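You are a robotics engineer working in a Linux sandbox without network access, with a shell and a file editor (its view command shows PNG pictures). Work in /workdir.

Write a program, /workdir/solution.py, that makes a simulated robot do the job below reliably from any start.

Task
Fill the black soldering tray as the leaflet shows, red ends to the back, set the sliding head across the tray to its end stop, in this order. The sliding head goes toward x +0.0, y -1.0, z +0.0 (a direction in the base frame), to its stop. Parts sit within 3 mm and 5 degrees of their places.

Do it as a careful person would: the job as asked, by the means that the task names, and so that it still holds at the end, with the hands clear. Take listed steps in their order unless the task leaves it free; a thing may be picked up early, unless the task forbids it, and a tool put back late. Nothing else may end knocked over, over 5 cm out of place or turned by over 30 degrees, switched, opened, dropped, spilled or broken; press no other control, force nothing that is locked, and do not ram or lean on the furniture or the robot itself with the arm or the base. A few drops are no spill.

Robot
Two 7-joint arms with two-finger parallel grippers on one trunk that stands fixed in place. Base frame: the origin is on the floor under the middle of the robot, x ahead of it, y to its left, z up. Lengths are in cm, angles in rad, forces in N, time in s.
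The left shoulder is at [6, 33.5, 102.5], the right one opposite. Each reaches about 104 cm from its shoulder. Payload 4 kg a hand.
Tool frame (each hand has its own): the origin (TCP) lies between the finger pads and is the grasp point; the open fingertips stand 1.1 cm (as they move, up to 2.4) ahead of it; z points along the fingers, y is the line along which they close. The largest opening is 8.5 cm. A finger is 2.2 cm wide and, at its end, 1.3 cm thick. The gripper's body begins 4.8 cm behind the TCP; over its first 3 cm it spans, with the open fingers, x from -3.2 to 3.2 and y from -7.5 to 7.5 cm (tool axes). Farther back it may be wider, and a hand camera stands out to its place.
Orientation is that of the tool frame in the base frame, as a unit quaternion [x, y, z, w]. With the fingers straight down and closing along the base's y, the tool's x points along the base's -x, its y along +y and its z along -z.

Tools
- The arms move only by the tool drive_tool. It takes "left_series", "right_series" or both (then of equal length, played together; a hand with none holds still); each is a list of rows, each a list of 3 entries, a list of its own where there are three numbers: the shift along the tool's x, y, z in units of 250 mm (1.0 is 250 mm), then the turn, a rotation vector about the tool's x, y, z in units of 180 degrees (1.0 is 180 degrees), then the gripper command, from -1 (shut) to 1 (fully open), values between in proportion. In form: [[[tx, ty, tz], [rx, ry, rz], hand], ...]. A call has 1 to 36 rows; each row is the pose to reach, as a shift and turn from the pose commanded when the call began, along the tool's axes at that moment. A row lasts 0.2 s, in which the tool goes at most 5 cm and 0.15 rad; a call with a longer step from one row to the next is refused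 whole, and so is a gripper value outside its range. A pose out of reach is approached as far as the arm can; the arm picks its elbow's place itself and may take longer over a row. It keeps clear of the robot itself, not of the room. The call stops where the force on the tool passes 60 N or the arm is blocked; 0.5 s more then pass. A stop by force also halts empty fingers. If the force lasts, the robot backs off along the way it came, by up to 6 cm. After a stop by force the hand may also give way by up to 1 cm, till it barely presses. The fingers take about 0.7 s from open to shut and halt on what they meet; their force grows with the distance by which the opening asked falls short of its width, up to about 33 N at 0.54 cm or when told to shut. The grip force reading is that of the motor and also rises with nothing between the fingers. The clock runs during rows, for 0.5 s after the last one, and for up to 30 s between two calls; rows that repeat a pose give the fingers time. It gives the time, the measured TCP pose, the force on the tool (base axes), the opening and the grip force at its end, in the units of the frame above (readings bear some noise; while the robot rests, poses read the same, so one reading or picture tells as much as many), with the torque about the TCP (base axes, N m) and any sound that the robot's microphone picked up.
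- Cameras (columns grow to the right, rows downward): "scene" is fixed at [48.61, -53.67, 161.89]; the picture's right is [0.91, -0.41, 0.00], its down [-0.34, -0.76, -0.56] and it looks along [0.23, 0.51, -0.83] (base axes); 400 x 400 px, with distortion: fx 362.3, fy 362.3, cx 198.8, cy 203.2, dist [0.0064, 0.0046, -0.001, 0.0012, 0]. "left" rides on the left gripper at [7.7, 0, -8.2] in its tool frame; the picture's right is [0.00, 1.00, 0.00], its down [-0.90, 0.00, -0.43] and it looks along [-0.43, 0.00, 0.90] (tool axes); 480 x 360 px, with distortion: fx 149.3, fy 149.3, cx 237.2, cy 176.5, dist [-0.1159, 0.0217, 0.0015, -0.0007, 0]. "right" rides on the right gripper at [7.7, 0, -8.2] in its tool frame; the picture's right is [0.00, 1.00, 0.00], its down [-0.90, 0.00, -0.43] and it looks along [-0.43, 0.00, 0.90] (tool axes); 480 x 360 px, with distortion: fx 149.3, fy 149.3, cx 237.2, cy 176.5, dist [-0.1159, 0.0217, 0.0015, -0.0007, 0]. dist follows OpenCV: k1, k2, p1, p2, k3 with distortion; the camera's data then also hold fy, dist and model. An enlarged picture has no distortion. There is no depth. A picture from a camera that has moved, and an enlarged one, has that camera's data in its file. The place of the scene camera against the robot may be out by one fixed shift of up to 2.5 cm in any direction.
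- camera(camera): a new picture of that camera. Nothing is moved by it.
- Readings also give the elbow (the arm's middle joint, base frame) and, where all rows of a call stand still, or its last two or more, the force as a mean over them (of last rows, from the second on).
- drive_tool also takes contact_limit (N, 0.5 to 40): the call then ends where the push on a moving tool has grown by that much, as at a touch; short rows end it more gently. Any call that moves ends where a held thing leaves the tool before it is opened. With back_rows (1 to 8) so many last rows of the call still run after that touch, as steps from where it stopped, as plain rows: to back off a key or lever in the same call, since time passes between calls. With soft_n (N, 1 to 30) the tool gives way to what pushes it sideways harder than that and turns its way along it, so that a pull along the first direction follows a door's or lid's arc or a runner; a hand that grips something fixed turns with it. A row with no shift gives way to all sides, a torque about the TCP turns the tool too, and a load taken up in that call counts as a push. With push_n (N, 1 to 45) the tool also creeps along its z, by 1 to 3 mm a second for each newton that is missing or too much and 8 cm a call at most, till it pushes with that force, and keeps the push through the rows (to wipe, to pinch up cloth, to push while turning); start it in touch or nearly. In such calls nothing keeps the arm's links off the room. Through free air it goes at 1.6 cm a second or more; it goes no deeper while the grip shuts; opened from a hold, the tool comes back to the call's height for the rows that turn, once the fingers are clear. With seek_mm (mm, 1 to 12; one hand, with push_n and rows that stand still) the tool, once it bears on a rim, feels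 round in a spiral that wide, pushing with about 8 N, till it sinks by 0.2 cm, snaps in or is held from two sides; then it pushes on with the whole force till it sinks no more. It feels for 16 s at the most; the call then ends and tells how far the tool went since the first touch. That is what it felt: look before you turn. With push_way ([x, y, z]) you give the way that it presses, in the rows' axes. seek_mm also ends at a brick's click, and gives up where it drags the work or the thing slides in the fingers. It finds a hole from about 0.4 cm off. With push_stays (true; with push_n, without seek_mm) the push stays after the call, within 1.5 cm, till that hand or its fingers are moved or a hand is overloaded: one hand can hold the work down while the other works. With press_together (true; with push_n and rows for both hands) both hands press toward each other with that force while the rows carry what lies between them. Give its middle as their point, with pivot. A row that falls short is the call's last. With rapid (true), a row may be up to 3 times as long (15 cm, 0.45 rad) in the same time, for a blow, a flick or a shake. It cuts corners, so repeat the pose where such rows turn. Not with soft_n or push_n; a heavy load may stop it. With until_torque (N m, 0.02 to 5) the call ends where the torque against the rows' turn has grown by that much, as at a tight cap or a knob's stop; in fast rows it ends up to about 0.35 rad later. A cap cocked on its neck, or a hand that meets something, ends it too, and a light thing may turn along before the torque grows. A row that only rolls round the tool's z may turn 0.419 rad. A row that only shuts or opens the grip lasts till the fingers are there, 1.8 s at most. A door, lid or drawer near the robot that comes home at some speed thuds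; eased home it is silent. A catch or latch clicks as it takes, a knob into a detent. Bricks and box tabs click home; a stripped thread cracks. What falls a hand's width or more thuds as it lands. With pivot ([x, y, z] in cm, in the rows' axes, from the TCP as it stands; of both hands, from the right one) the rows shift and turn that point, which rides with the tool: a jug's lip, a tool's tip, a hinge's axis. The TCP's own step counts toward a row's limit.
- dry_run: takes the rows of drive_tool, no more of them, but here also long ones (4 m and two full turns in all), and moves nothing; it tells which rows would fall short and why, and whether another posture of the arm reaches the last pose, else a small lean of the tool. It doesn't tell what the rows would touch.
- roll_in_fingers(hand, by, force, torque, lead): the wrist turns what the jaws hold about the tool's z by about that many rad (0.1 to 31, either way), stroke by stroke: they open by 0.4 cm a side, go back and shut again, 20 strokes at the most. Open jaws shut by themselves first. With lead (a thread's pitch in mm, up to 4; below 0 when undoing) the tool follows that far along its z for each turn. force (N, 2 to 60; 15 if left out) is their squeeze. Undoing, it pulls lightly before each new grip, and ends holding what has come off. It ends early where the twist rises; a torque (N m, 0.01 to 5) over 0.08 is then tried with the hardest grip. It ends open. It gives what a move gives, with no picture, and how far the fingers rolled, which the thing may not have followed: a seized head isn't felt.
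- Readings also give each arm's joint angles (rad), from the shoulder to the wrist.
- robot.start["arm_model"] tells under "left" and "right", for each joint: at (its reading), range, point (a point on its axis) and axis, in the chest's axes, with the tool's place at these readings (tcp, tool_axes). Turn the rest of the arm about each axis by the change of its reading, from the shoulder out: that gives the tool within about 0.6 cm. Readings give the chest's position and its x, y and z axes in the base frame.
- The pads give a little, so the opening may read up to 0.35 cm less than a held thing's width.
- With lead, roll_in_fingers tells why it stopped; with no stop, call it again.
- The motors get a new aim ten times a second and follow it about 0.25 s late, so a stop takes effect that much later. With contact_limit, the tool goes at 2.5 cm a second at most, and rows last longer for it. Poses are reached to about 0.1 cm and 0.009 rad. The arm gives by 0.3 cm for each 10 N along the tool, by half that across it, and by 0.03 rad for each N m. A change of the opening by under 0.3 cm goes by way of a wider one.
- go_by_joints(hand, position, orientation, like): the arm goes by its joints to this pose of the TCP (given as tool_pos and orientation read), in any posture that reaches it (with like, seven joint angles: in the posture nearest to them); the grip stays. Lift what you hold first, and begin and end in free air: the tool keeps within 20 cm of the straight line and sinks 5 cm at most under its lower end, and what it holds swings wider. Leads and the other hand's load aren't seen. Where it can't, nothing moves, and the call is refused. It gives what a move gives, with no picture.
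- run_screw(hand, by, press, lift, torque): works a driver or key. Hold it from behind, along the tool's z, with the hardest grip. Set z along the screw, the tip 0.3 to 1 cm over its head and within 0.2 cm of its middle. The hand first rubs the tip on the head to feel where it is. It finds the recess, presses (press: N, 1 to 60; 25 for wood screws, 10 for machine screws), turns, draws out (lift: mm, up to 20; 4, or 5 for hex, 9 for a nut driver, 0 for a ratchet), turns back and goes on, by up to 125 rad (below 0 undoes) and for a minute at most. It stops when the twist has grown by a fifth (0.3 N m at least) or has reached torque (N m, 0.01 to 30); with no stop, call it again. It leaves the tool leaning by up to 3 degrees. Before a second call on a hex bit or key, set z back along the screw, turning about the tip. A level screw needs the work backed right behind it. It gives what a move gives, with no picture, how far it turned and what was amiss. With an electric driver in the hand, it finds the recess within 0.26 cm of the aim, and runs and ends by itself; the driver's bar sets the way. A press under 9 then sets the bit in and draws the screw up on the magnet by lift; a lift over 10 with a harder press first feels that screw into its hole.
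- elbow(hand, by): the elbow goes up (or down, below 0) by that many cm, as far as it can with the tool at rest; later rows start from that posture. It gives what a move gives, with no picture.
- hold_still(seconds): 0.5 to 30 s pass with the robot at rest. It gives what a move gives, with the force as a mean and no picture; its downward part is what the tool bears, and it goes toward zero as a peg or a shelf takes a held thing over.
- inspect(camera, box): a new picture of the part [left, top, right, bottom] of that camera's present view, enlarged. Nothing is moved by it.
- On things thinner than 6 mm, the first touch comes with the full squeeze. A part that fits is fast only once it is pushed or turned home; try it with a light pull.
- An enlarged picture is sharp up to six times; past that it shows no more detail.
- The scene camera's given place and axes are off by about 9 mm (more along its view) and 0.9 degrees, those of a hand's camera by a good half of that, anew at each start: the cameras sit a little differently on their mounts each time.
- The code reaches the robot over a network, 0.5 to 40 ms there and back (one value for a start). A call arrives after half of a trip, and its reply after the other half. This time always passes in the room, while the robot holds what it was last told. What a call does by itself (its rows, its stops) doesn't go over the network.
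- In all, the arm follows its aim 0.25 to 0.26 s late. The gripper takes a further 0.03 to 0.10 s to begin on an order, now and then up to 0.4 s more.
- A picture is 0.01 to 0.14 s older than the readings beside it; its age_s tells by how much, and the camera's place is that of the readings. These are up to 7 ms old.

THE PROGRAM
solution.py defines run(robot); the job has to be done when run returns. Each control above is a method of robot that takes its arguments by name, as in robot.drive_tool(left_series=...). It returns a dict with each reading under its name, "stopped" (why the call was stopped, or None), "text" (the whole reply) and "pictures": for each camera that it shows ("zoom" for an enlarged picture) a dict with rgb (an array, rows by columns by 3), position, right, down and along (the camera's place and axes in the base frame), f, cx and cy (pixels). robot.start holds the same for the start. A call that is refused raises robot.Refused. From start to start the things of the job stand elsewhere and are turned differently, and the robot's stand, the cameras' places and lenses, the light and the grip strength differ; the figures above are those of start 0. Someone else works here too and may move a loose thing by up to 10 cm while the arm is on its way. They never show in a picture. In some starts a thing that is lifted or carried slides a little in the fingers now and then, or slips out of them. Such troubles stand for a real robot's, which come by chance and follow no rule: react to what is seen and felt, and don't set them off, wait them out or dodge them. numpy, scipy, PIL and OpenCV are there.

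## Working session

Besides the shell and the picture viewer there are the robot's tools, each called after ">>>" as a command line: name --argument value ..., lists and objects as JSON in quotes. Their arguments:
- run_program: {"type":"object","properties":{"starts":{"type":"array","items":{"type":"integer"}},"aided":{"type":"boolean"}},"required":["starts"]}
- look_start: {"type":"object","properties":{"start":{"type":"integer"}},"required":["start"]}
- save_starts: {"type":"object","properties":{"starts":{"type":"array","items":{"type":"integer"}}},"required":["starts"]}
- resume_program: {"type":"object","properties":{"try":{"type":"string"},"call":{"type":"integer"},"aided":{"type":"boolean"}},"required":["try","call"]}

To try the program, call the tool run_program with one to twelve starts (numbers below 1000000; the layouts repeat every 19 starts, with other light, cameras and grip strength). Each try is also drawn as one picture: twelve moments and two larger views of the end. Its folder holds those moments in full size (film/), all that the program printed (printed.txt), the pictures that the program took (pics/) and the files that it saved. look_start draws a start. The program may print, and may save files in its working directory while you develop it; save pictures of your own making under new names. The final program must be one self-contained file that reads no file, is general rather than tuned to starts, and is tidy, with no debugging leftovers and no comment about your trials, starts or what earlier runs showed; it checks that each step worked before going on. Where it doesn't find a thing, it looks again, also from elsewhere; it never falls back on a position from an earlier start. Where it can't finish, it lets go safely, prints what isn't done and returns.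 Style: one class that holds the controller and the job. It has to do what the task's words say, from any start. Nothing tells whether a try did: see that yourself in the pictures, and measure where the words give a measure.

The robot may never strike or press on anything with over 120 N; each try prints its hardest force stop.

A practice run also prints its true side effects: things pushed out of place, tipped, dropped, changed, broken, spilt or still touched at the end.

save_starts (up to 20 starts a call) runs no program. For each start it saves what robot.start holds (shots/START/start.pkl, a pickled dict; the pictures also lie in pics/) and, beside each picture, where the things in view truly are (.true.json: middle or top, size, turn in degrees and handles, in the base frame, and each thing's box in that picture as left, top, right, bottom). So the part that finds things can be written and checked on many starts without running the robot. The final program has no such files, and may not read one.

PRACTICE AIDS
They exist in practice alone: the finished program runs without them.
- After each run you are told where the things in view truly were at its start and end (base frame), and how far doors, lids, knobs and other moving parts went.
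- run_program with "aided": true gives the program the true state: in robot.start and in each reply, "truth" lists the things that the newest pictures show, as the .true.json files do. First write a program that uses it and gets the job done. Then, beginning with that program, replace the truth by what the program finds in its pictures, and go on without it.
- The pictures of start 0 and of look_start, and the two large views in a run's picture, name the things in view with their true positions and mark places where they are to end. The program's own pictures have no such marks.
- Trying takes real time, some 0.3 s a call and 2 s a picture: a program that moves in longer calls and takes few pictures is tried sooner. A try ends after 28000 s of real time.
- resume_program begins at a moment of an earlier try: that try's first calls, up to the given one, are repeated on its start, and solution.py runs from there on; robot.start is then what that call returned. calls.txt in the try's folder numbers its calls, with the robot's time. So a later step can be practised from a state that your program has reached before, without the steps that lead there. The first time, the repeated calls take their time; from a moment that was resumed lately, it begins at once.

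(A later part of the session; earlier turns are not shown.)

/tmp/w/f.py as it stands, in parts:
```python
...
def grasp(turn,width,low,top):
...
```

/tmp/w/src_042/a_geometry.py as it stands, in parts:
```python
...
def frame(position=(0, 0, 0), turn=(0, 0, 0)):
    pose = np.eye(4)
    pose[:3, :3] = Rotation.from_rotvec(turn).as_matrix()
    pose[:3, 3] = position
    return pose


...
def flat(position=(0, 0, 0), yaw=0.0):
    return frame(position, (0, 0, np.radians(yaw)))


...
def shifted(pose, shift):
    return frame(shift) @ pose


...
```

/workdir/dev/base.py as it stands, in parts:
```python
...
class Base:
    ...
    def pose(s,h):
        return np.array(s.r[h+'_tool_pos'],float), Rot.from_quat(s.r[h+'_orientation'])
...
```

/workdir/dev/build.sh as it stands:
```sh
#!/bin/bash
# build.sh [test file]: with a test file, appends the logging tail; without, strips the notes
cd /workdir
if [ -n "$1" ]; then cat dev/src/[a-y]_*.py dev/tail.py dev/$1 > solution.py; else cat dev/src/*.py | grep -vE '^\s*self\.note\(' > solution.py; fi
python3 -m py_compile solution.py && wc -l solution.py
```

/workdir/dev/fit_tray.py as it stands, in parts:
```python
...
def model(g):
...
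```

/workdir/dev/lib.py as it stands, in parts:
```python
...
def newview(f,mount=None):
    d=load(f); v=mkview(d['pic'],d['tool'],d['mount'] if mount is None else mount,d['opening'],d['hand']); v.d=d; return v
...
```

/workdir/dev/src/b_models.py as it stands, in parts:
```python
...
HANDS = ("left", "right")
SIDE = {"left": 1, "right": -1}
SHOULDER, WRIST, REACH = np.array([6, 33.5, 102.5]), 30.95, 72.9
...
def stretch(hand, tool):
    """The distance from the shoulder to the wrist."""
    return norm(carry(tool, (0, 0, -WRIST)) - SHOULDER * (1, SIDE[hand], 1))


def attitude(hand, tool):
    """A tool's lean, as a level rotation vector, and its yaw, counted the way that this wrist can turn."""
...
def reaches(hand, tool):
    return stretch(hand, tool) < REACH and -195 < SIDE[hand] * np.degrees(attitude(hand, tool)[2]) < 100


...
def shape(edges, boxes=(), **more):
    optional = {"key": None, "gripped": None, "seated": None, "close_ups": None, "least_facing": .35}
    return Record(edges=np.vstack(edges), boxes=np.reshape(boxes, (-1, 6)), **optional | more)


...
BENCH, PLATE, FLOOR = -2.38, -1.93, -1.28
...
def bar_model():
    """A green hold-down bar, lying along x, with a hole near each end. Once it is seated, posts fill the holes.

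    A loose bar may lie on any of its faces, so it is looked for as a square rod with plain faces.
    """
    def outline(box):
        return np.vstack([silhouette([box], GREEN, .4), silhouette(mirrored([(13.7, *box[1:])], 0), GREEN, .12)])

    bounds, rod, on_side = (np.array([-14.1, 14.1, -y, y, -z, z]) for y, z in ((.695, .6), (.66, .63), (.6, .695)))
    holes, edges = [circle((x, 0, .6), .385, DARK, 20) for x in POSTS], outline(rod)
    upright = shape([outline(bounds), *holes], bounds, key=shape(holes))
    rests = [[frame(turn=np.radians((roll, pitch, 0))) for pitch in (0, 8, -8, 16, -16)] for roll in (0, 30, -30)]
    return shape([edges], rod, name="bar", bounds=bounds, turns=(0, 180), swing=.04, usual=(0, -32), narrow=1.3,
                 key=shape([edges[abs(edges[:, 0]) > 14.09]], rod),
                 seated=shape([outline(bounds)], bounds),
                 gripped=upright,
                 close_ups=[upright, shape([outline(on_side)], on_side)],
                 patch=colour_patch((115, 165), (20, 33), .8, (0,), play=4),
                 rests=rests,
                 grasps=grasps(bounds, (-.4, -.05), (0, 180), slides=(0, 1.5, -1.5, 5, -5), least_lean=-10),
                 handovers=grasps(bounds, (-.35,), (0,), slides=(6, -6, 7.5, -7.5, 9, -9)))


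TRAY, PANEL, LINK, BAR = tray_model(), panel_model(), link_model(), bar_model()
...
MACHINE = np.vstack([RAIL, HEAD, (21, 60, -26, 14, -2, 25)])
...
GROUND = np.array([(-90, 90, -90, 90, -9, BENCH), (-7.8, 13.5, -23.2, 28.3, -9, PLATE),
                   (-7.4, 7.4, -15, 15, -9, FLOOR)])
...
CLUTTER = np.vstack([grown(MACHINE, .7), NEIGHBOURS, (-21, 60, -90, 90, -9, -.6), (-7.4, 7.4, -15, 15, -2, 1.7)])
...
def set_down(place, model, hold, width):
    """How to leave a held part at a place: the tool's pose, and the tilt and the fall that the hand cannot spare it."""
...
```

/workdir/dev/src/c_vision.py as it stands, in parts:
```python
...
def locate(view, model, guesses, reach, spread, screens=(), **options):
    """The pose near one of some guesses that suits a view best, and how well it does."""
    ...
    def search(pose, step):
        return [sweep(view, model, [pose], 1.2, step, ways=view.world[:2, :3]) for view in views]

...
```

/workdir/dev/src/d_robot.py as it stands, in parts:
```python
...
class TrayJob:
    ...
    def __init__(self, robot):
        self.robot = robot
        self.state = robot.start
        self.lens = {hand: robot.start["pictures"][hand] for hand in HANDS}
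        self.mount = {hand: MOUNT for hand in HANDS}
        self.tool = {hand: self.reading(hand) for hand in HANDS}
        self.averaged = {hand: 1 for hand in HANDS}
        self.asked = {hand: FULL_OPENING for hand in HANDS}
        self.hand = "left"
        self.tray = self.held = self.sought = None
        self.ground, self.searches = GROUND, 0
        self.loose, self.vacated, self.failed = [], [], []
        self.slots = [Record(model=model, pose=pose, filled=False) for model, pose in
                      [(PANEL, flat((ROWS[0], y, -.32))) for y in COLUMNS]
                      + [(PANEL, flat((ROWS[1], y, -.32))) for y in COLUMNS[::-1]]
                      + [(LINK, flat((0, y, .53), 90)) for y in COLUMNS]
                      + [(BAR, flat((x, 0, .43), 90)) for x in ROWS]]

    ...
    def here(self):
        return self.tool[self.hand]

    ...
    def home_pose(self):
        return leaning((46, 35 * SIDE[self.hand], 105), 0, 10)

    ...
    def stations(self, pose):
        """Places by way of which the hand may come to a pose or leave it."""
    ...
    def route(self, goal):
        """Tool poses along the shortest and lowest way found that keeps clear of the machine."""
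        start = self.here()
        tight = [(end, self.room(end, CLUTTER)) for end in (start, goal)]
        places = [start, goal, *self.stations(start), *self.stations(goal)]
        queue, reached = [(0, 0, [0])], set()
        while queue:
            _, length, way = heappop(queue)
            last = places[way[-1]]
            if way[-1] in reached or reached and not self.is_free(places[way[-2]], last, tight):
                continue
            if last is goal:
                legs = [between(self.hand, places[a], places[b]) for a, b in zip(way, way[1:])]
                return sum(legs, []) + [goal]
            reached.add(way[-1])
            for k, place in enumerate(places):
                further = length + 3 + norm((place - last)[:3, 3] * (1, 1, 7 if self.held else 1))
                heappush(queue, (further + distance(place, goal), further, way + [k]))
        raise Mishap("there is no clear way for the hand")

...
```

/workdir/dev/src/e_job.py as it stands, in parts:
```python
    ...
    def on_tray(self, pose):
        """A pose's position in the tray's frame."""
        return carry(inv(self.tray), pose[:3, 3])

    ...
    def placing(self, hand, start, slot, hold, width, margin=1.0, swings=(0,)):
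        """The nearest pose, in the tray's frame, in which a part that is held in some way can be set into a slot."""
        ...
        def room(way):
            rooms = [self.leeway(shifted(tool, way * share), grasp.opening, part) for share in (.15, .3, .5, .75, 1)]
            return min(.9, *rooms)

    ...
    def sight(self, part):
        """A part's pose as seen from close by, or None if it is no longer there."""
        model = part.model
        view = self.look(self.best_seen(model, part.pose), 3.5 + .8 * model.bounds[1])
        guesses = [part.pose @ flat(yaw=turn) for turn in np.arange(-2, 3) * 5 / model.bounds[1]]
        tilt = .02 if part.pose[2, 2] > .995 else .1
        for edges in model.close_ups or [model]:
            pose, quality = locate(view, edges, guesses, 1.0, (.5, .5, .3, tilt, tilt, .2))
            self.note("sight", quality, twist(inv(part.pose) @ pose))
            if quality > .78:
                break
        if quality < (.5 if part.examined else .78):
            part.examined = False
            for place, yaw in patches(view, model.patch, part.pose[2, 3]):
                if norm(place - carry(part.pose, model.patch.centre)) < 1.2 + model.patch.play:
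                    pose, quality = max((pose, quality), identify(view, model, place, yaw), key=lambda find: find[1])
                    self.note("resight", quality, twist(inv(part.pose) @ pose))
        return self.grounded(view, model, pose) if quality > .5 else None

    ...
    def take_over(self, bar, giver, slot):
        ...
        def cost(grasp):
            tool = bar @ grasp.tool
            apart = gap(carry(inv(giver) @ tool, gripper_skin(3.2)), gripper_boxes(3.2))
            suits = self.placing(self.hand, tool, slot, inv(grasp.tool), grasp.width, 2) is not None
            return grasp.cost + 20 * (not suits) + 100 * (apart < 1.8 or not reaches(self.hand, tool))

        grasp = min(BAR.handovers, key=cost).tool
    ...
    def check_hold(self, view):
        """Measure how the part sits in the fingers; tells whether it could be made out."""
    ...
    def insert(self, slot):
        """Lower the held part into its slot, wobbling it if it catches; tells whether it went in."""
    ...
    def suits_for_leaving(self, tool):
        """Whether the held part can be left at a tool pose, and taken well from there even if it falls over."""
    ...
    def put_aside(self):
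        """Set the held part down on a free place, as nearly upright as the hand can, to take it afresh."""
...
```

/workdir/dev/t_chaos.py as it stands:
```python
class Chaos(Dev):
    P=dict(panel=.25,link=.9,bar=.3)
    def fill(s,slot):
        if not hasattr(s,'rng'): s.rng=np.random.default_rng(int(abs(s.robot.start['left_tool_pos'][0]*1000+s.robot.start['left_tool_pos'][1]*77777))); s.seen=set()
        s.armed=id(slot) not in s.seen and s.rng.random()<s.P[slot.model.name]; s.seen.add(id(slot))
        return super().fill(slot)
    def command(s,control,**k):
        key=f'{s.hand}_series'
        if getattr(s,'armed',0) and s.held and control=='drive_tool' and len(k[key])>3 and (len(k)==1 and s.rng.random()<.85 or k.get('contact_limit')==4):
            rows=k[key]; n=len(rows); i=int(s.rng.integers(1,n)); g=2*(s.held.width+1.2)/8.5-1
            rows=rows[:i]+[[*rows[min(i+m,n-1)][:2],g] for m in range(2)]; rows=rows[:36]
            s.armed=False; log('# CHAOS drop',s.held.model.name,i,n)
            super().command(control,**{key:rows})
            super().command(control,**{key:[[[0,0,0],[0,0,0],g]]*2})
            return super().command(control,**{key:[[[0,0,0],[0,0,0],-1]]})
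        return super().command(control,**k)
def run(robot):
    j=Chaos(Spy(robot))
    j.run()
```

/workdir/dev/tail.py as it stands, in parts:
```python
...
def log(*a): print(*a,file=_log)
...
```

```bash
cd /workdir; for s in 21 24; do sed -n '/FILL 12/,$p' runs/044_start$s/log.txt | grep -E '^# (FILL|PLAN|CHAOS|MISHAP|INSERT|ASIDE|identify|held|hold|sight|resight|wide)|truth' | sed -E 's/([0-9]\.[0-9][0-9])[0-9]+/\1/g; s/  */ /g; s/\[ /[/g' | cut -c1-130 | awk '{k=$0; if(k==p){n++}else{if(n)print "   (x"n+1")"; n=0; print}; p=k}' | head -48; echo; done; grep -c "CHAOS drop link" runs/044_*/log.txt | tr '\n' ' '; grep -c "CHAOS drop bar" runs/044_*/log.txt | cut -d: -f2 | tr '\n' ' '
```

```text
# FILL 12 bar call 455 t 1390.6
# identify bar 0.97 [71.77 -29.03 74.55 0.09 -0.01 0.09 ]
# identify bar 1.0 [64.29 -37.89 74.59 -0.00 0.13 3.06]
# PLAN right bar [71.77 -29.03 74.58] cost 3.61 room 0.9 att [1. -15. 5.] 1.39 2.6 [0. 0. 4.2]
 truth n bar [71.8, -29.1, 74.6] 5.0 0
# sight 1.0 [-0.03 -0.02 -0.01 -0.00 -0.00 0.00]
# MISHAP a part slipped out of the fingers
# identify bar 0.97 [71.7 -28.76 74.54 0.10 -0.00 0.09]
# PLAN right bar [64.29 -37.89 74.59] cost 4.01 room 0.9 att [1. 15. 176.] 1.39 2.6 [0. 0. 4.2]
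 truth n bar [64.3, -37.8, 74.6] -4.0 0
# sight 1.0 [0.34 -0.00 -0.02 0.00 0.01 -0.00]
# CHAOS drop bar 25 26
# MISHAP a part slipped out of the fingers
# identify bar 0.91 [72.07 -2.54 77.30 0.18 0.16 1.56]
# identify bar 1.0 [71.66 -29.30 74.35 0.02 0.00 0.09]
# identify bar 1.0 [71.81 -28.79 75.16 -0.05 -0.02 0.11 ]
# PLAN right bar [72.07 -2.54 77.30] cost 2.97 room 0.9 att [16. -0. 90.] 1.39 2.6 [-0. -0.04 4.2 ]
 truth link [70.5, 1.1, 77.0] -90.0 0
# sight 0.29 [-0.53 -0.03 0.51 -0. -0.00 0.00]
# sight 0.86 [-0.18 -0.16 -0.05 0.00 0.00 0.00]
# held out 0.91 [5.63 0.02 7.54 -3.12 -0.01 -0.27] [-6.17 0. 2.25 3.13 -0. 0.27]
 truth panel [73.7, -5.1, 76.1] -180.0 0
# hold 0.98 [-0.46 0.05 -0.25 0.00 -0.01 0.01 ] [5.20 -0.05 3.45]
# ASIDE [75.42 36.01 74.59] tilt 0.0 att [-5. -8. -31.]
# MISHAP there is no clear way for the hand
# ASIDE [75.42 36.01 74.59] tilt 0.0 att [-5. -8. -31.]
# MISHAP there is no clear way for the hand
# ASIDE [75.42 36.01 74.59] tilt 0.0 att [-5. -8. -31.]
# MISHAP there is no clear way for the hand
# ASIDE [75.42 36.01 74.59] tilt 0.0 att [-5. -8. -31.]
# MISHAP there is no clear way for the hand
# ASIDE [75.42 36.01 74.59] tilt 0.0 att [-5. -8. -31.]
# MISHAP there is no clear way for the hand
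# ASIDE [75.42 36.01 74.59] tilt 0.0 att [-5. -8. -31.]
# MISHAP there is no clear way for the hand
# ASIDE [75.42 36.01 74.59] tilt 0.0 att [-5. -8. -31.]
# MISHAP there is no clear way for the hand
# ASIDE [75.42 36.01 74.59] tilt 0.0 att [-5. -8. -31.]
# MISHAP there is no clear way for the hand
# ASIDE [75.42 36.01 74.59] tilt 0.0 att [-5. -8. -31.]
# MISHAP there is no clear way for the hand
# ASIDE [75.42 36.01 74.59] tilt 0.0 att [-5. -8. -31.]
# MISHAP there is no clear way for the hand
# ASIDE [75.42 36.01 74.59] tilt 0.0 att [-5. -8. -31.]
# MISHAP there is no clear way for the hand
# ASIDE [75.42 36.01 74.59] tilt 0.0 att [-5. -8. -31.]
# MISHAP there is no clear way for the hand
# ASIDE [75.42 36.01 74.59] tilt 0.0 att [-5. -8. -31.]

# FILL 12 bar call 524 t 1501.7
# identify bar 1.0 [73.06 -35.23 74.37 0.02 -0.00 0.01 ]
# identify bar 0.99 [71.36 -29.20 74.31 0.09 -0.01 0.07]
# PLAN right bar [71.35 -29.22 74.48] cost 3.62 room 0.9 att [1. -15. 4.] 1.39 2.6 [0. 0. 4.2]
 truth n bar [71.3, -29.2, 74.6] 5.0 0
# sight 1.0 [0.2 0.04 -0.21 0.00 -0.00 -0.00]
# CHAOS drop bar 20 28
# MISHAP a part slipped out of the fingers
# identify bar 0.88 [70.30 -8.90 76.99 0.54 0.46 1.12]
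# PLAN right bar [70.28 -8.92 77.39] cost 3.70 room 0.88 att [15. -6. 69.] 1.39 2.6 [0.11 0.29 4.18]
 truth panel [73.7, -5.1, 76.1] -180.0 0
# sight 0.43 [0.6 -0.13 0.01 0.00 0.00 -0.00]
# sight 0.48 [0.90 0.37 0.07 -0.00 -0.00 -0.00]
# resight 0.97 [0.22 0.08 0.67 0.65 -0.01 0.00]
# PLAN right bar [70.31 -8.63 78.05] cost 2.50 room 0.88 att [11. -4. 69.] 1.39 2.6 [0.09 0.25 4.19]
 truth panel [73.7, -5.1, 76.1] -180.0 0
# sight 0.21 [-0.12 -0.23 0.05 0. -0.00 0.00]
# sight 0.48 [-0.06 0.18 0.03 -0.00 -0.00 0.00]
# resight 0.86 [-2.15 -0.07 3.59 -0.00 0.01 0.00]
# PLAN right bar [69.68 -10.44 81.77] cost 2.52 room 0.9 att [10. -4. 69.] 1.39 2.6 [0.12 0.31 4.18]
 truth link [70.4, -5.0, 77.0] -90.0 0
# sight 0.38 [-0.04 -0.02 0.21 0. -0.00 -0.00]
# sight 0.87 [-1.02 -0.01 1.44 0.00 -0.02 -0.00]
# PLAN right bar [69.36 -11.30 83.30] cost 2.58 room 0.9 att [11. -4. 69.] 1.39 2.6 [0.08 0.22 4.19]
 truth n bar [70.5, -8.6, 78.1] 69.0 46
# sight 0.38 [0.25 0.04 -0.53 0.00 0.00 0.00]
# sight 0.86 [-0.74 0.02 0.74 0.00 -0.01 0.00]
# PLAN right bar [69.09 -11.94 84.08] cost 2.62 room 0.9 att [12. -4. 69.] 1.39 2.6 [0.07 0.18 4.19]
 truth n bar [70.5, -8.6, 78.1] 69.0 46
# sight 0.35 [0.47 -0.00 -0.64 0.00 0. -0.00]
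# sight 0.85 [-0.34 -0.00 0.47 0.00 -0.00 -0.00]
# MISHAP a bar could not be gripped
# identify bar 0.89 [70.57 -8.18 77.34 0.53 0.44 1.13]
# PLAN right bar [70.57 -8.18 77.34] cost 3.87 room 0.89 att [25. -10. 69.] 1.39 2.6 [0.09 0.23 4.19]
 truth panel [73.7, -5.1, 76.1] -180.0 0
# sight 0.21 [-0.12 -0.18 0.03 0. -0.00 -0.00]
# sight 0.52 [0.12 0.33 0.03 -0.00 -0.00 -0.00]
# resight 0.94 [-0.55 0.04 0.83 0.59 0. -0.00]
# PLAN right bar [70.34 -8.64 78.20] cost 2.40 room 0.9 att [11. -4. 69.] 1.39 2.6 [0.09 0.23 4.19]
 truth link [70.4, -5.0, 77.0] -90.0 0
# sight 0.20 [-0.14 -0.26 0.04 0.00 -0.00 -0.00]
# sight 0.51 [-0.1 0.16 0.03 -0.00 -0.00 -0.00]
# resight 0.88 [-2.26 -0.06 3.43 0.01 -0.00 -0.00]
# PLAN right bar [69.66 -10.57 81.77] cost 2.52 room 0.9 att [11. -4. 69.] 1.39 2.6 [0.08 0.22 4.19]
 truth link [70.4, -5.0, 77.0] -90.0 0
# sight 0.38 [-0.08 0.05 0.22 -0.00 -0.00 -0.00]
# sight 0.87 [-1.16 0.04 1.45 0.00 -0.01 -0.00]
# PLAN right bar [69.23 -11.56 83.29] cost 3.37 room 0.9 att [26. -10. 69.] 1.39 2.6 [0.05 0.15 4.19]

runs/044_start21/log.txt:4 runs/044_start22/log.txt:3 runs/044_start24/log.txt:3 runs/044_start26/log.txt:3 runs/044_start28/log.txt:2 runs/044_start30/log.txt:3 runs/044_start32/log.txt:3 runs/044_start35/log.txt:3 1 1 1 1 1 0 1 1 
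```

```bash
cd /workdir; sed -n '/held out/,$p' runs/044_start21/log.txt | sed -E 's/  */ /g' | cut -c1-190 | head -14; tail -3 runs/044_start21/log.txt | cut -c1-190; ls runs/044_start21/v1[5-9]*.pkl | tail -3; grep "look " runs/044_start24/log.txt | tail -75 | head -8
```

```text
# held out 0.91 [ 5.633 0.02 7.541 -3.129 -0.01 -0.274] [-6.176 0. 2.251 3.13 -0. 0.274]
 [495] t=1490.1 drive l n=17 p=[60.76, -6.38, 82.66] F=[0.2, 0.0, -0.1] w=3.24 g=0.0 q=[0.0, 1.0, -0.5, 1.6, -0.9, 0.4, 0.4] {'contact_limit': 4, 'soft_n': 30} 
 [496] t=1491.2 drive l n=1 p=[60.76, -6.39, 82.66] F=[-0.1, -0.2, 0.3] w=1.46 g=43.9 q=[0.0, 1.0, -0.5, 1.6, -0.9, 0.4, 0.4] 
 [497] t=1492.2 drive r n=1 p=[65.96, -9.75, 82.89] F=[-0.9, 0.6, -0.1] w=3.27 g=0.0 q=[-0.3, 1.0, -0.6, 1.6, -0.6, 0.4, 0.4] 
 [498] t=1493.3 drive r n=3 p=[64.64, -13.73, 86.63] F=[0.6, 0.1, 0.2] w=3.27 g=0.0 q=[-0.4, 0.9, -0.6, 1.6, -0.6, 0.5, 0.4] 
 [499] t=1496.5 drive r n=13 p=[46.03, -35.12, 104.98] F=[-0.3, -0.1, 0.2] w=3.27 g=0.1 q=[-0.3, 0.1, -0.2, 1.7, 0.0, 1.1, 0.0] 
 [500] t=1502.9 drive l n=27 p=[73.45, 4.4, 83.18] F=[1.0, -0.4, -1.5] w=1.46 g=43.7 q=[0.3, 1.3, -0.2, 0.4, -0.0, 1.5, 1.2] 
 [501] t=1503.8 drive l n=2 p=[73.44, 4.36, 82.32] F=[0.2, -0.3, -1.1] w=1.46 g=43.9 q=[0.3, 1.3, -0.2, 0.4, -0.0, 1.4, 1.2] {'contact_limit': 4, 'soft_n': 30} 
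 [502] look 159 look_at_slot left [73.6 -7.9 79.2] r=13.9
 truth panel [73.7, -5.1, 76.1] -180.0 0
# local tray 0.938 [ 0.179 -0.097 -0.001 0. 0. 0.001]
# hold 0.98 [-0.469 0.059 -0.257 0.001 -0.017 0.01 ] [ 5.209 -0.059 3.457]
# ASIDE [75.426 36.018 74.593] tilt 0.0 att [ -5. -8. -31.]
# MISHAP there is no clear way for the hand
# MISHAP there is no clear way for the hand
# ASIDE [75.426 36.018 74.593] tilt 0.0 att [ -5.  -8. -31.]
  [503] t=1540.6 drive l n=31 p=[45.94, 35.19, 105.02] F=[0.1, 0.0, -1.5] w=1.46 g=43.8 q=[0.2, 0.1, 0.3, 1.8, -0.1, 1.1, 0.1]  
runs/044_start21/v157.pkl
runs/044_start21/v158.pkl
runs/044_start21/v159.pkl
  [380] look 117 sight left [64.8 31.5 74.7] r=4.1
  [391] look 118 survey left [70.5 33.  73.9] r=15.8
  [392] look 119 notice left [64.9 31.4 75.2] r=3.7
  [394] look 120 examine left [64.9 31.3 75. ] r=4.0
  [396] look 121 examine left [64.9 31.3 75. ] r=4.0
  [398] look 122 examine left [64.9 31.3 75. ] r=4.0
  [401] look 123 sight left [64.9 31.3 74.7] r=4.1
  [408] look 124 survey left [70.5 33.  73.9] r=15.8
```

```bash
cd /workdir/dev; cat > /tmp/w/t4.py <<'E'
exec(open('/workdir/dev/lib.py').read())
def job():
    st={f'{h}_tool_pos':[46,35*SIDE[h],105] for h in HANDS}|{f'{h}_orientation':[1,0,0,0] for h in HANDS}|{f'{h}_gripper_width':1.46 for h in HANDS}|{'pictures':{h:None for h in HANDS}}
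    j=TrayJob(Record(start=st)); j.note=lambda *a:print('  ',*a); j.asked={h:0 for h in HANDS}
    for s in j.slots[:12]: s.filled=True
    return j
v=newview('/workdir/runs/044_start21/v159.pkl'); j=job(); j.tray=v.d['tray']; j.hand='left'; j.tool['left']=v.tool
j.held=Record(model=BAR,hold=v.d['hold'][1],width=1.46)
def why():
    for turn in (0,180):
        t=j.tray@j.slots[12].pose@flat(yaw=turn)@inv(j.held.hold); print(turn,np.degrees(attitude('left',t)).round(),stretch('left',shifted(t,j.ABOVE)),j.room(t,MACHINE,1.46),j.room(t,TRAY.boxes,1.46),j.room(t,GROUND,1.46))
why(); j.check_hold(v); why()
j.travel=lambda g:setattr(j,'goal',g) or 1/0
try: j.put_aside()
except ZeroDivisionError: pass
print('start',j.on_tray(j.here()),stretch('left',j.here()),j.room(j.here(),CLUTTER),'goal',j.on_tray(j.goal),stretch('left',j.goal),j.room(j.goal,CLUTTER))
for e in (j.here(),j.goal): print([j.on_tray(p).round().tolist() for p in j.stations(e)])
t0=time.time()
try: R=j.route(j.goal); print(np.array([j.on_tray(r) for r in R]).round()[::3])
except Mishap as e: print(e)
print(time.time()-t0)
E
python3 /tmp/w/t4.py
```

```text
0 [10.  0. 90.] 83.14238331764432 3.0 0.4546427267310497 1.3540168279454392
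180 [-10.  -0. -90.] 72.58179517022451 3.0 0.4546427267310443 1.3540168279454392
   hold 0.9798657718120806 [-0.469  0.059 -0.257  0.001 -0.017  0.01 ] [ 5.209 -0.059  3.457]
0 [ 9. -0. 89.] 82.56422363025723 3.0 0.744707511062432 1.714746771858484
180 [ -9.   0. -91.] 73.06809917799022 3.0 0.744707511062436 1.714746771858484
   ASIDE [64.429 32.011 74.593] tilt 0.0 att [  -4.    8. -151.]
start [3.149 6.209 6.065] 72.44858861022071 1.0301297938514853 goal [-1.072 36.842  5.015] 68.36747290446856 2.4199999999999946
[[3.0, 6.0, 8.0], [-2.0, 6.0, 8.0], [-7.0, 6.0, 8.0], [-9.0, 6.0, 6.0], [-9.0, 14.0, 6.0], [-9.0, 34.0, 6.0], [-9.0, 42.0, 6.0], [-13.0, 6.0, 6.0], [-13.0, 14.0, 6.0], [-13.0, 34.0, 6.0], [-13.0, 42.0, 6.0]]
[[-1.0, 37.0, 7.0], [-1.0, 37.0, 10.0], [-1.0, 37.0, 15.0], [-4.0, 37.0, 21.0], [-6.0, 37.0, 29.0], [-6.0, 37.0, 7.0], [-11.0, 37.0, 7.0], [-1.0, 41.0, 5.0], [-2.0, 41.0, 6.0], [-3.0, 46.0, 6.0], [-9.0, 37.0, 5.0], [-10.0, 34.0, 5.0], [-9.0, 42.0, 5.0], [-13.0, 37.0, 5.0], [-13.0, 14.0, 5.0], [-13.0, 34.0, 5.0], [-13.0, 42.0, 5.0], [0.0, 37.0, 13.0]]
[[  2.   7.   6.]
 [ -9.  12.   6.]
 [-13.  14.   6.]
 [-12.  18.   6.]
 [-11.  24.   6.]
 [-10.  30.   5.]
 [-10.  34.   5.]
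 [ -3.  36.   5.]]
1.5709304809570312
```

```bash
cd /workdir/dev; cat > /tmp/w/e4.py <<'E'
import sys
sys.path.insert(0,'/tmp/w'); from ed import *
f='e_job.py'
sub(f,'''            suits = self.placing(self.hand, tool, slot, inv(grasp.tool), grasp.width, 2) is not None
            return grasp.cost + 20 * (not suits) + 100 * (apart < 1.8 or not reaches(self.hand, tool))
''','''            target = self.placing(self.hand, tool, slot, inv(grasp.tool), grasp.width, 2)
            strain = 10 if target is None else max(0, stretch(self.hand, self.tray @ target @ grasp.tool) - REACH + 4)
            return grasp.cost + 2 * strain + 100 * (apart < 1.8 or not reaches(self.hand, tool))
''')
sub(f,'''        guesses = [part.pose @ flat(yaw=turn) for turn in np.arange(-2, 3) * 5 / model.bounds[1]]
        tilt = .02 if part.pose[2, 2] > .995 else .1
        for edges in model.close_ups or [model]:
            pose, quality = locate(view, edges, guesses, 1.0, (.5, .5, .3, tilt, tilt, .2))
''','''        turns, tilt = np.arange(-2, 3) * 5 / model.bounds[1], .02 if part.pose[2, 2] > .995 else .1
        for edges in model.close_ups or [model]:
            rolls = np.unique(np.arange(-3, 4) * edges.sway)
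            guesses = [part.pose @ flat(yaw=turn) @ frame(turn=(roll, 0, 0)) for turn, roll in product(turns, rolls)]
            pose, quality = locate(view, edges, guesses, 1.0, (.5, .5, .3, max(tilt, edges.sway), tilt, .2))
''')
f='b_models.py'
sub(f,'"close_ups": None, "least_facing": .35}','"close_ups": None, "sway": 0, "least_facing": .35}')
sub(f,'shape([outline(on_side)], on_side)]','shape([outline(on_side)], on_side, sway=.25)]')
f='d_robot.py'
sub(f,'places = [start, goal, *self.stations(start), *self.stations(goal)]','places = [start, goal, *self.stations(start), *self.stations(goal), self.home_pose()]')
E
python3 /tmp/w/e4.py; cat >> /tmp/w/t4.py <<'E'
from multiprocessing import Pool
def T(a):
    x,y,yw=a; tool=set_down(j.tray@flat((x,y,BENCH+.6),yw),BAR,j.held.hold,1.46)[0]
    if not j.suits_for_leaving(tool): return None
    t0=time.process_time()
    try: R=j.route(shifted(tool,j.ABOVE)); return f'{a} maxz {max(j.on_tray(r)[2] for r in R):.0f} t {time.process_time()-t0:.1f}'
    except Mishap as e: return f'{a} {e}'
with Pool(2) as p: print('\n'.join(x for x in p.map(T,list(product((5,-6),(34,38,41),range(0,360,30)))) if x))
E
python3 /tmp/w/t4.py | tail -n +16
cat > /tmp/w/t5.py <<'E'
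exec(open('/workdir/dev/lib.py').read())
import re
from multiprocessing import Pool
def job():
    st={f'{h}_tool_pos':[46,35*SIDE[h],105] for h in HANDS}|{f'{h}_orientation':[1,0,0,0] for h in HANDS}|{f'{h}_gripper_width':1.4 for h in HANDS}|{'pictures':{h:None for h in HANDS}}
    j=TrayJob(Record(start=st)); j.notes=[]; j.note=lambda *a:j.notes.append(f'{a[0]} {a[1]:.2f}')
    return j
cases=[]
for r in sorted(glob.glob('/workdir/runs/04[0-4]_*')):
    plan=None; seen=[]
    for l in open(r+'/log.txt'):
        if l.startswith('# PLAN'): plan=l if ' bar ' in l else None
        m=re.search(r'look (\d+) sight',l)
        if m and plan and '043' not in r: cases.append((r,int(m.group(1))))
def A(c):
    r,k=c; j=job(); v=newview(f'{r}/v{k:03d}.pkl'); j.tray=v.d['tray']; v.screens.append((j.tray,MACHINE)); j.look=lambda *a:v; j.hand=v.hand; j.tool[v.hand]=v.tool
    T=[t for t in v.d['truth'] or [] if 'bar' in t['name']]
    if not T: return None
    t=min(T,key=lambda t:norm(np.array(t['centre'])-v.tool[:3,3]))
    if t['tilt'] in(0,180) and t['centre'][2]<74.7: return None
    rng=np.random.default_rng(k); e=rng.normal(0,.3,3); part=Record(model=BAR,pose=flat(np.array(t['centre'])+e,t['yaw']),examined=False)
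    p=j.sight(part); return f"{r[14:]} {k} tilt {t['tilt']} dz0 {e[2]:.1f} -> {None if p is None else (p[:3,3]-t['centre']).round(1)} {' '.join(j.notes)}"
with Pool(2) as p: print('\n'.join([x for x in p.map(A,cases) if x][::2]))
E
time python3 /tmp/w/t5.py
```

```text
 [-10.  34.   5.]
 [ -3.  36.   5.]]
1.3458480834960938
(5, 34, 0) maxz 29 t 6.4
(5, 38, 0) maxz 29 t 6.3
(5, 38, 30) maxz 29 t 7.8
(5, 38, 330) maxz 29 t 5.8
(5, 41, 0) maxz 29 t 6.4
(-6, 34, 0) maxz 29 t 7.2
(-6, 34, 30) maxz 29 t 9.7
(-6, 34, 180) maxz 6 t 2.1
(-6, 34, 210) maxz 6 t 1.9
(-6, 38, 0) maxz 29 t 7.5
(-6, 38, 30) maxz 29 t 10.7
(-6, 38, 180) maxz 6 t 1.7
(-6, 38, 210) maxz 6 t 1.8
(-6, 38, 330) maxz 7 t 4.8
(-6, 41, 0) maxz 6 t 5.6
(-6, 41, 180) maxz 6 t 1.7
040_start1 18 tilt 0 dz0 0.2 -> [ 0.2  0.  -0. ] sight 1.00
040_start6 19 tilt 45 dz0 0.1 -> [0.1 0.4 0.2] sight 0.49 sight 0.85
040_start6 21 tilt 45 dz0 -0.5 -> [ 0.  -0.1 -0.4] sight 0.57 sight 0.92
040_start6 23 tilt 45 dz0 -0.0 -> [-0.1 -0.2 -0. ] sight 0.26 sight 0.94
040_start6 25 tilt 45 dz0 -0.2 -> [-0.  -0.2 -0.1] sight 0.31 sight 0.94
040_start6 27 tilt 45 dz0 0.3 -> [0.1 0.4 0.3] sight 0.53 sight 0.91
040_start6 29 tilt 45 dz0 -0.0 -> [ 0.1  0.4 -0.1] sight 0.27 sight 0.93
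040_start6 31 tilt 45 dz0 0.2 -> [0.2 0.5 0.2] sight 0.29 sight 0.92
040_start6 41 tilt 12 dz0 -0.0 -> [-0.   0.2 -0.2] sight 0.94
041_start1 18 tilt 91 dz0 0.2 -> [0.2 0.1 0. ] sight 0.40 sight 0.98
041_start1 23 tilt 180 dz0 -0.0 -> [ 0.1 -0.  -0.2] sight 1.00
041_start3 30 tilt 2 dz0 -0.3 -> [-0.  -0.1  0.1] sight 0.95
041_start6 25 tilt 0 dz0 -0.2 -> [ 0.1  0.  -0.2] sight 1.00
041_start8 22 tilt 174 dz0 -0.4 -> [-0.7  0.1 -0.3] sight 0.47 sight 0.97
042_start1 19 tilt 81 dz0 0.1 -> [-0.1 -1.3  0.4] sight 0.29 sight 0.64 resight 0.89
042_start3 34 tilt 179 dz0 0.8 -> [ 0.  -0.1  0.1] sight 0.98
042_start3 36 tilt 179 dz0 -0.1 -> [ 0.1  0.1 -0.2] sight 0.99
042_start3 38 tilt 179 dz0 0.1 -> [-0.1  0.1 -0.1] sight 0.99
042_start3 40 tilt 179 dz0 -0.2 -> [ 0.1 -0.1 -0.2] sight 0.94
042_start3 46 tilt 90 dz0 -0.1 -> [-0.1 -0.1 -0.1] sight 0.24 sight 1.00
042_start6 22 tilt 56 dz0 -0.4 -> [-0.2  0.1 -0.4] sight 0.34 sight 0.81
042_start6 24 tilt 56 dz0 -0.3 -> [-0.3  0.3 -0.4] sight 0.21 sight 0.99
042_start6 26 tilt 56 dz0 0.3 -> [-0.4 -0.1 -0.2] sight 0.21 sight 0.95
042_start6 28 tilt 56 dz0 -0.1 -> [-0.2  0.2 -0.3] sight 0.20 sight 0.94
042_start6 30 tilt 56 dz0 -0.3 -> [-0.3  0.4 -0.3] sight 0.15 sight 0.86
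042_start6 44 tilt 56 dz0 0.1 -> [-0.1  0.3 -0.2] sight 0.31 sight 0.84
042_start6 46 tilt 56 dz0 -0.1 -> [-0.2 -0.5 -0.3] sight 0.28 sight 0.89
042_start6 48 tilt 56 dz0 0.1 -> [-0.3  0.1 -0.3] sight 0.18 sight 0.87
042_start6 50 tilt 56 dz0 0.2 -> [-0.3 -0.1 -0.2] sight 0.21 sight 0.92
042_start6 52 tilt 56 dz0 -0.0 -> [-0.3  0.1 -0.2] sight 0.20 sight 0.98
042_start6 54 tilt 56 dz0 0.4 -> [-0.3 -0.3 -0.2] sight 0.20 sight 0.93
042_start6 58 tilt 56 dz0 -0.6 -> [-0.1  0.2 -0.4] sight 0.31 sight 0.89
042_start6 62 tilt 56 dz0 -0.1 -> [-0.2 -0.1 -0.3] sight 0.35 sight 0.78
042_start6 64 tilt 56 dz0 -0.4 -> [-0.   0.1 -0.4] sight 0.38 sight 0.99
042_start8 23 tilt 174 dz0 -0.0 -> [-0.5 -0.2 -0. ] sight 0.98
044_start21 157 tilt 71 dz0 -0.1 -> [-0.   0.2 -0.1] sight 0.21 sight 0.93
044_start22 122 tilt 20 dz0 0.0 -> [-0.2  0.8 -0.4] sight 0.80
044_start24 169 tilt 46 dz0 0.5 -> [-0.3 -0.2 -0.2] sight 0.35 sight 0.99
044_start24 171 tilt 46 dz0 0.1 -> [-0.2 -0.3 -0.1] sight 0.21 sight 0.97
044_start24 173 tilt 46 dz0 0.1 -> [-0.2 -0.2 -0.1] sight 0.22 sight 0.96
044_start24 177 tilt 46 dz0 -0.3 -> [-0.1 -0.1 -0.4] sight 0.22 sight 0.98
044_start24 179 tilt 46 dz0 -0.2 -> [-0.3 -0.4 -0.3] sight 0.23 sight 0.92
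044_start24 183 tilt 46 dz0 0.3 -> [-0.1 -0.2 -0.2] sight 0.30 sight 0.94
044_start24 185 tilt 46 dz0 0.3 -> [-0.3 -0.6  0.1] sight 0.49 sight 0.92
044_start24 187 tilt 46 dz0 0.0 -> [-0.2 -0.2 -0.1] sight 0.23 sight 0.89
044_start24 189 tilt 46 dz0 0.3 -> [-0.2 -0.3  0.1] sight 0.52 sight 0.97
044_start24 191 tilt 46 dz0 0.3 -> [-0.3 -0.4  0.1] sight 0.35 sight 0.99
044_start35 135 tilt 4 dz0 -0.1 -> [-0.1 -0.  -0.7] sight 0.87
real	0m41.408s
user	1m6.164s
sys	0m1.640s
```

```bash
cd /workdir/dev; sed -i 's/P=dict(panel=.25,link=.9,bar=.3)/P=dict(panel=.3,link=0,bar=.8)/' t_chaos.py; ./build.sh t_chaos.py
```

```text
1601 solution.py
```

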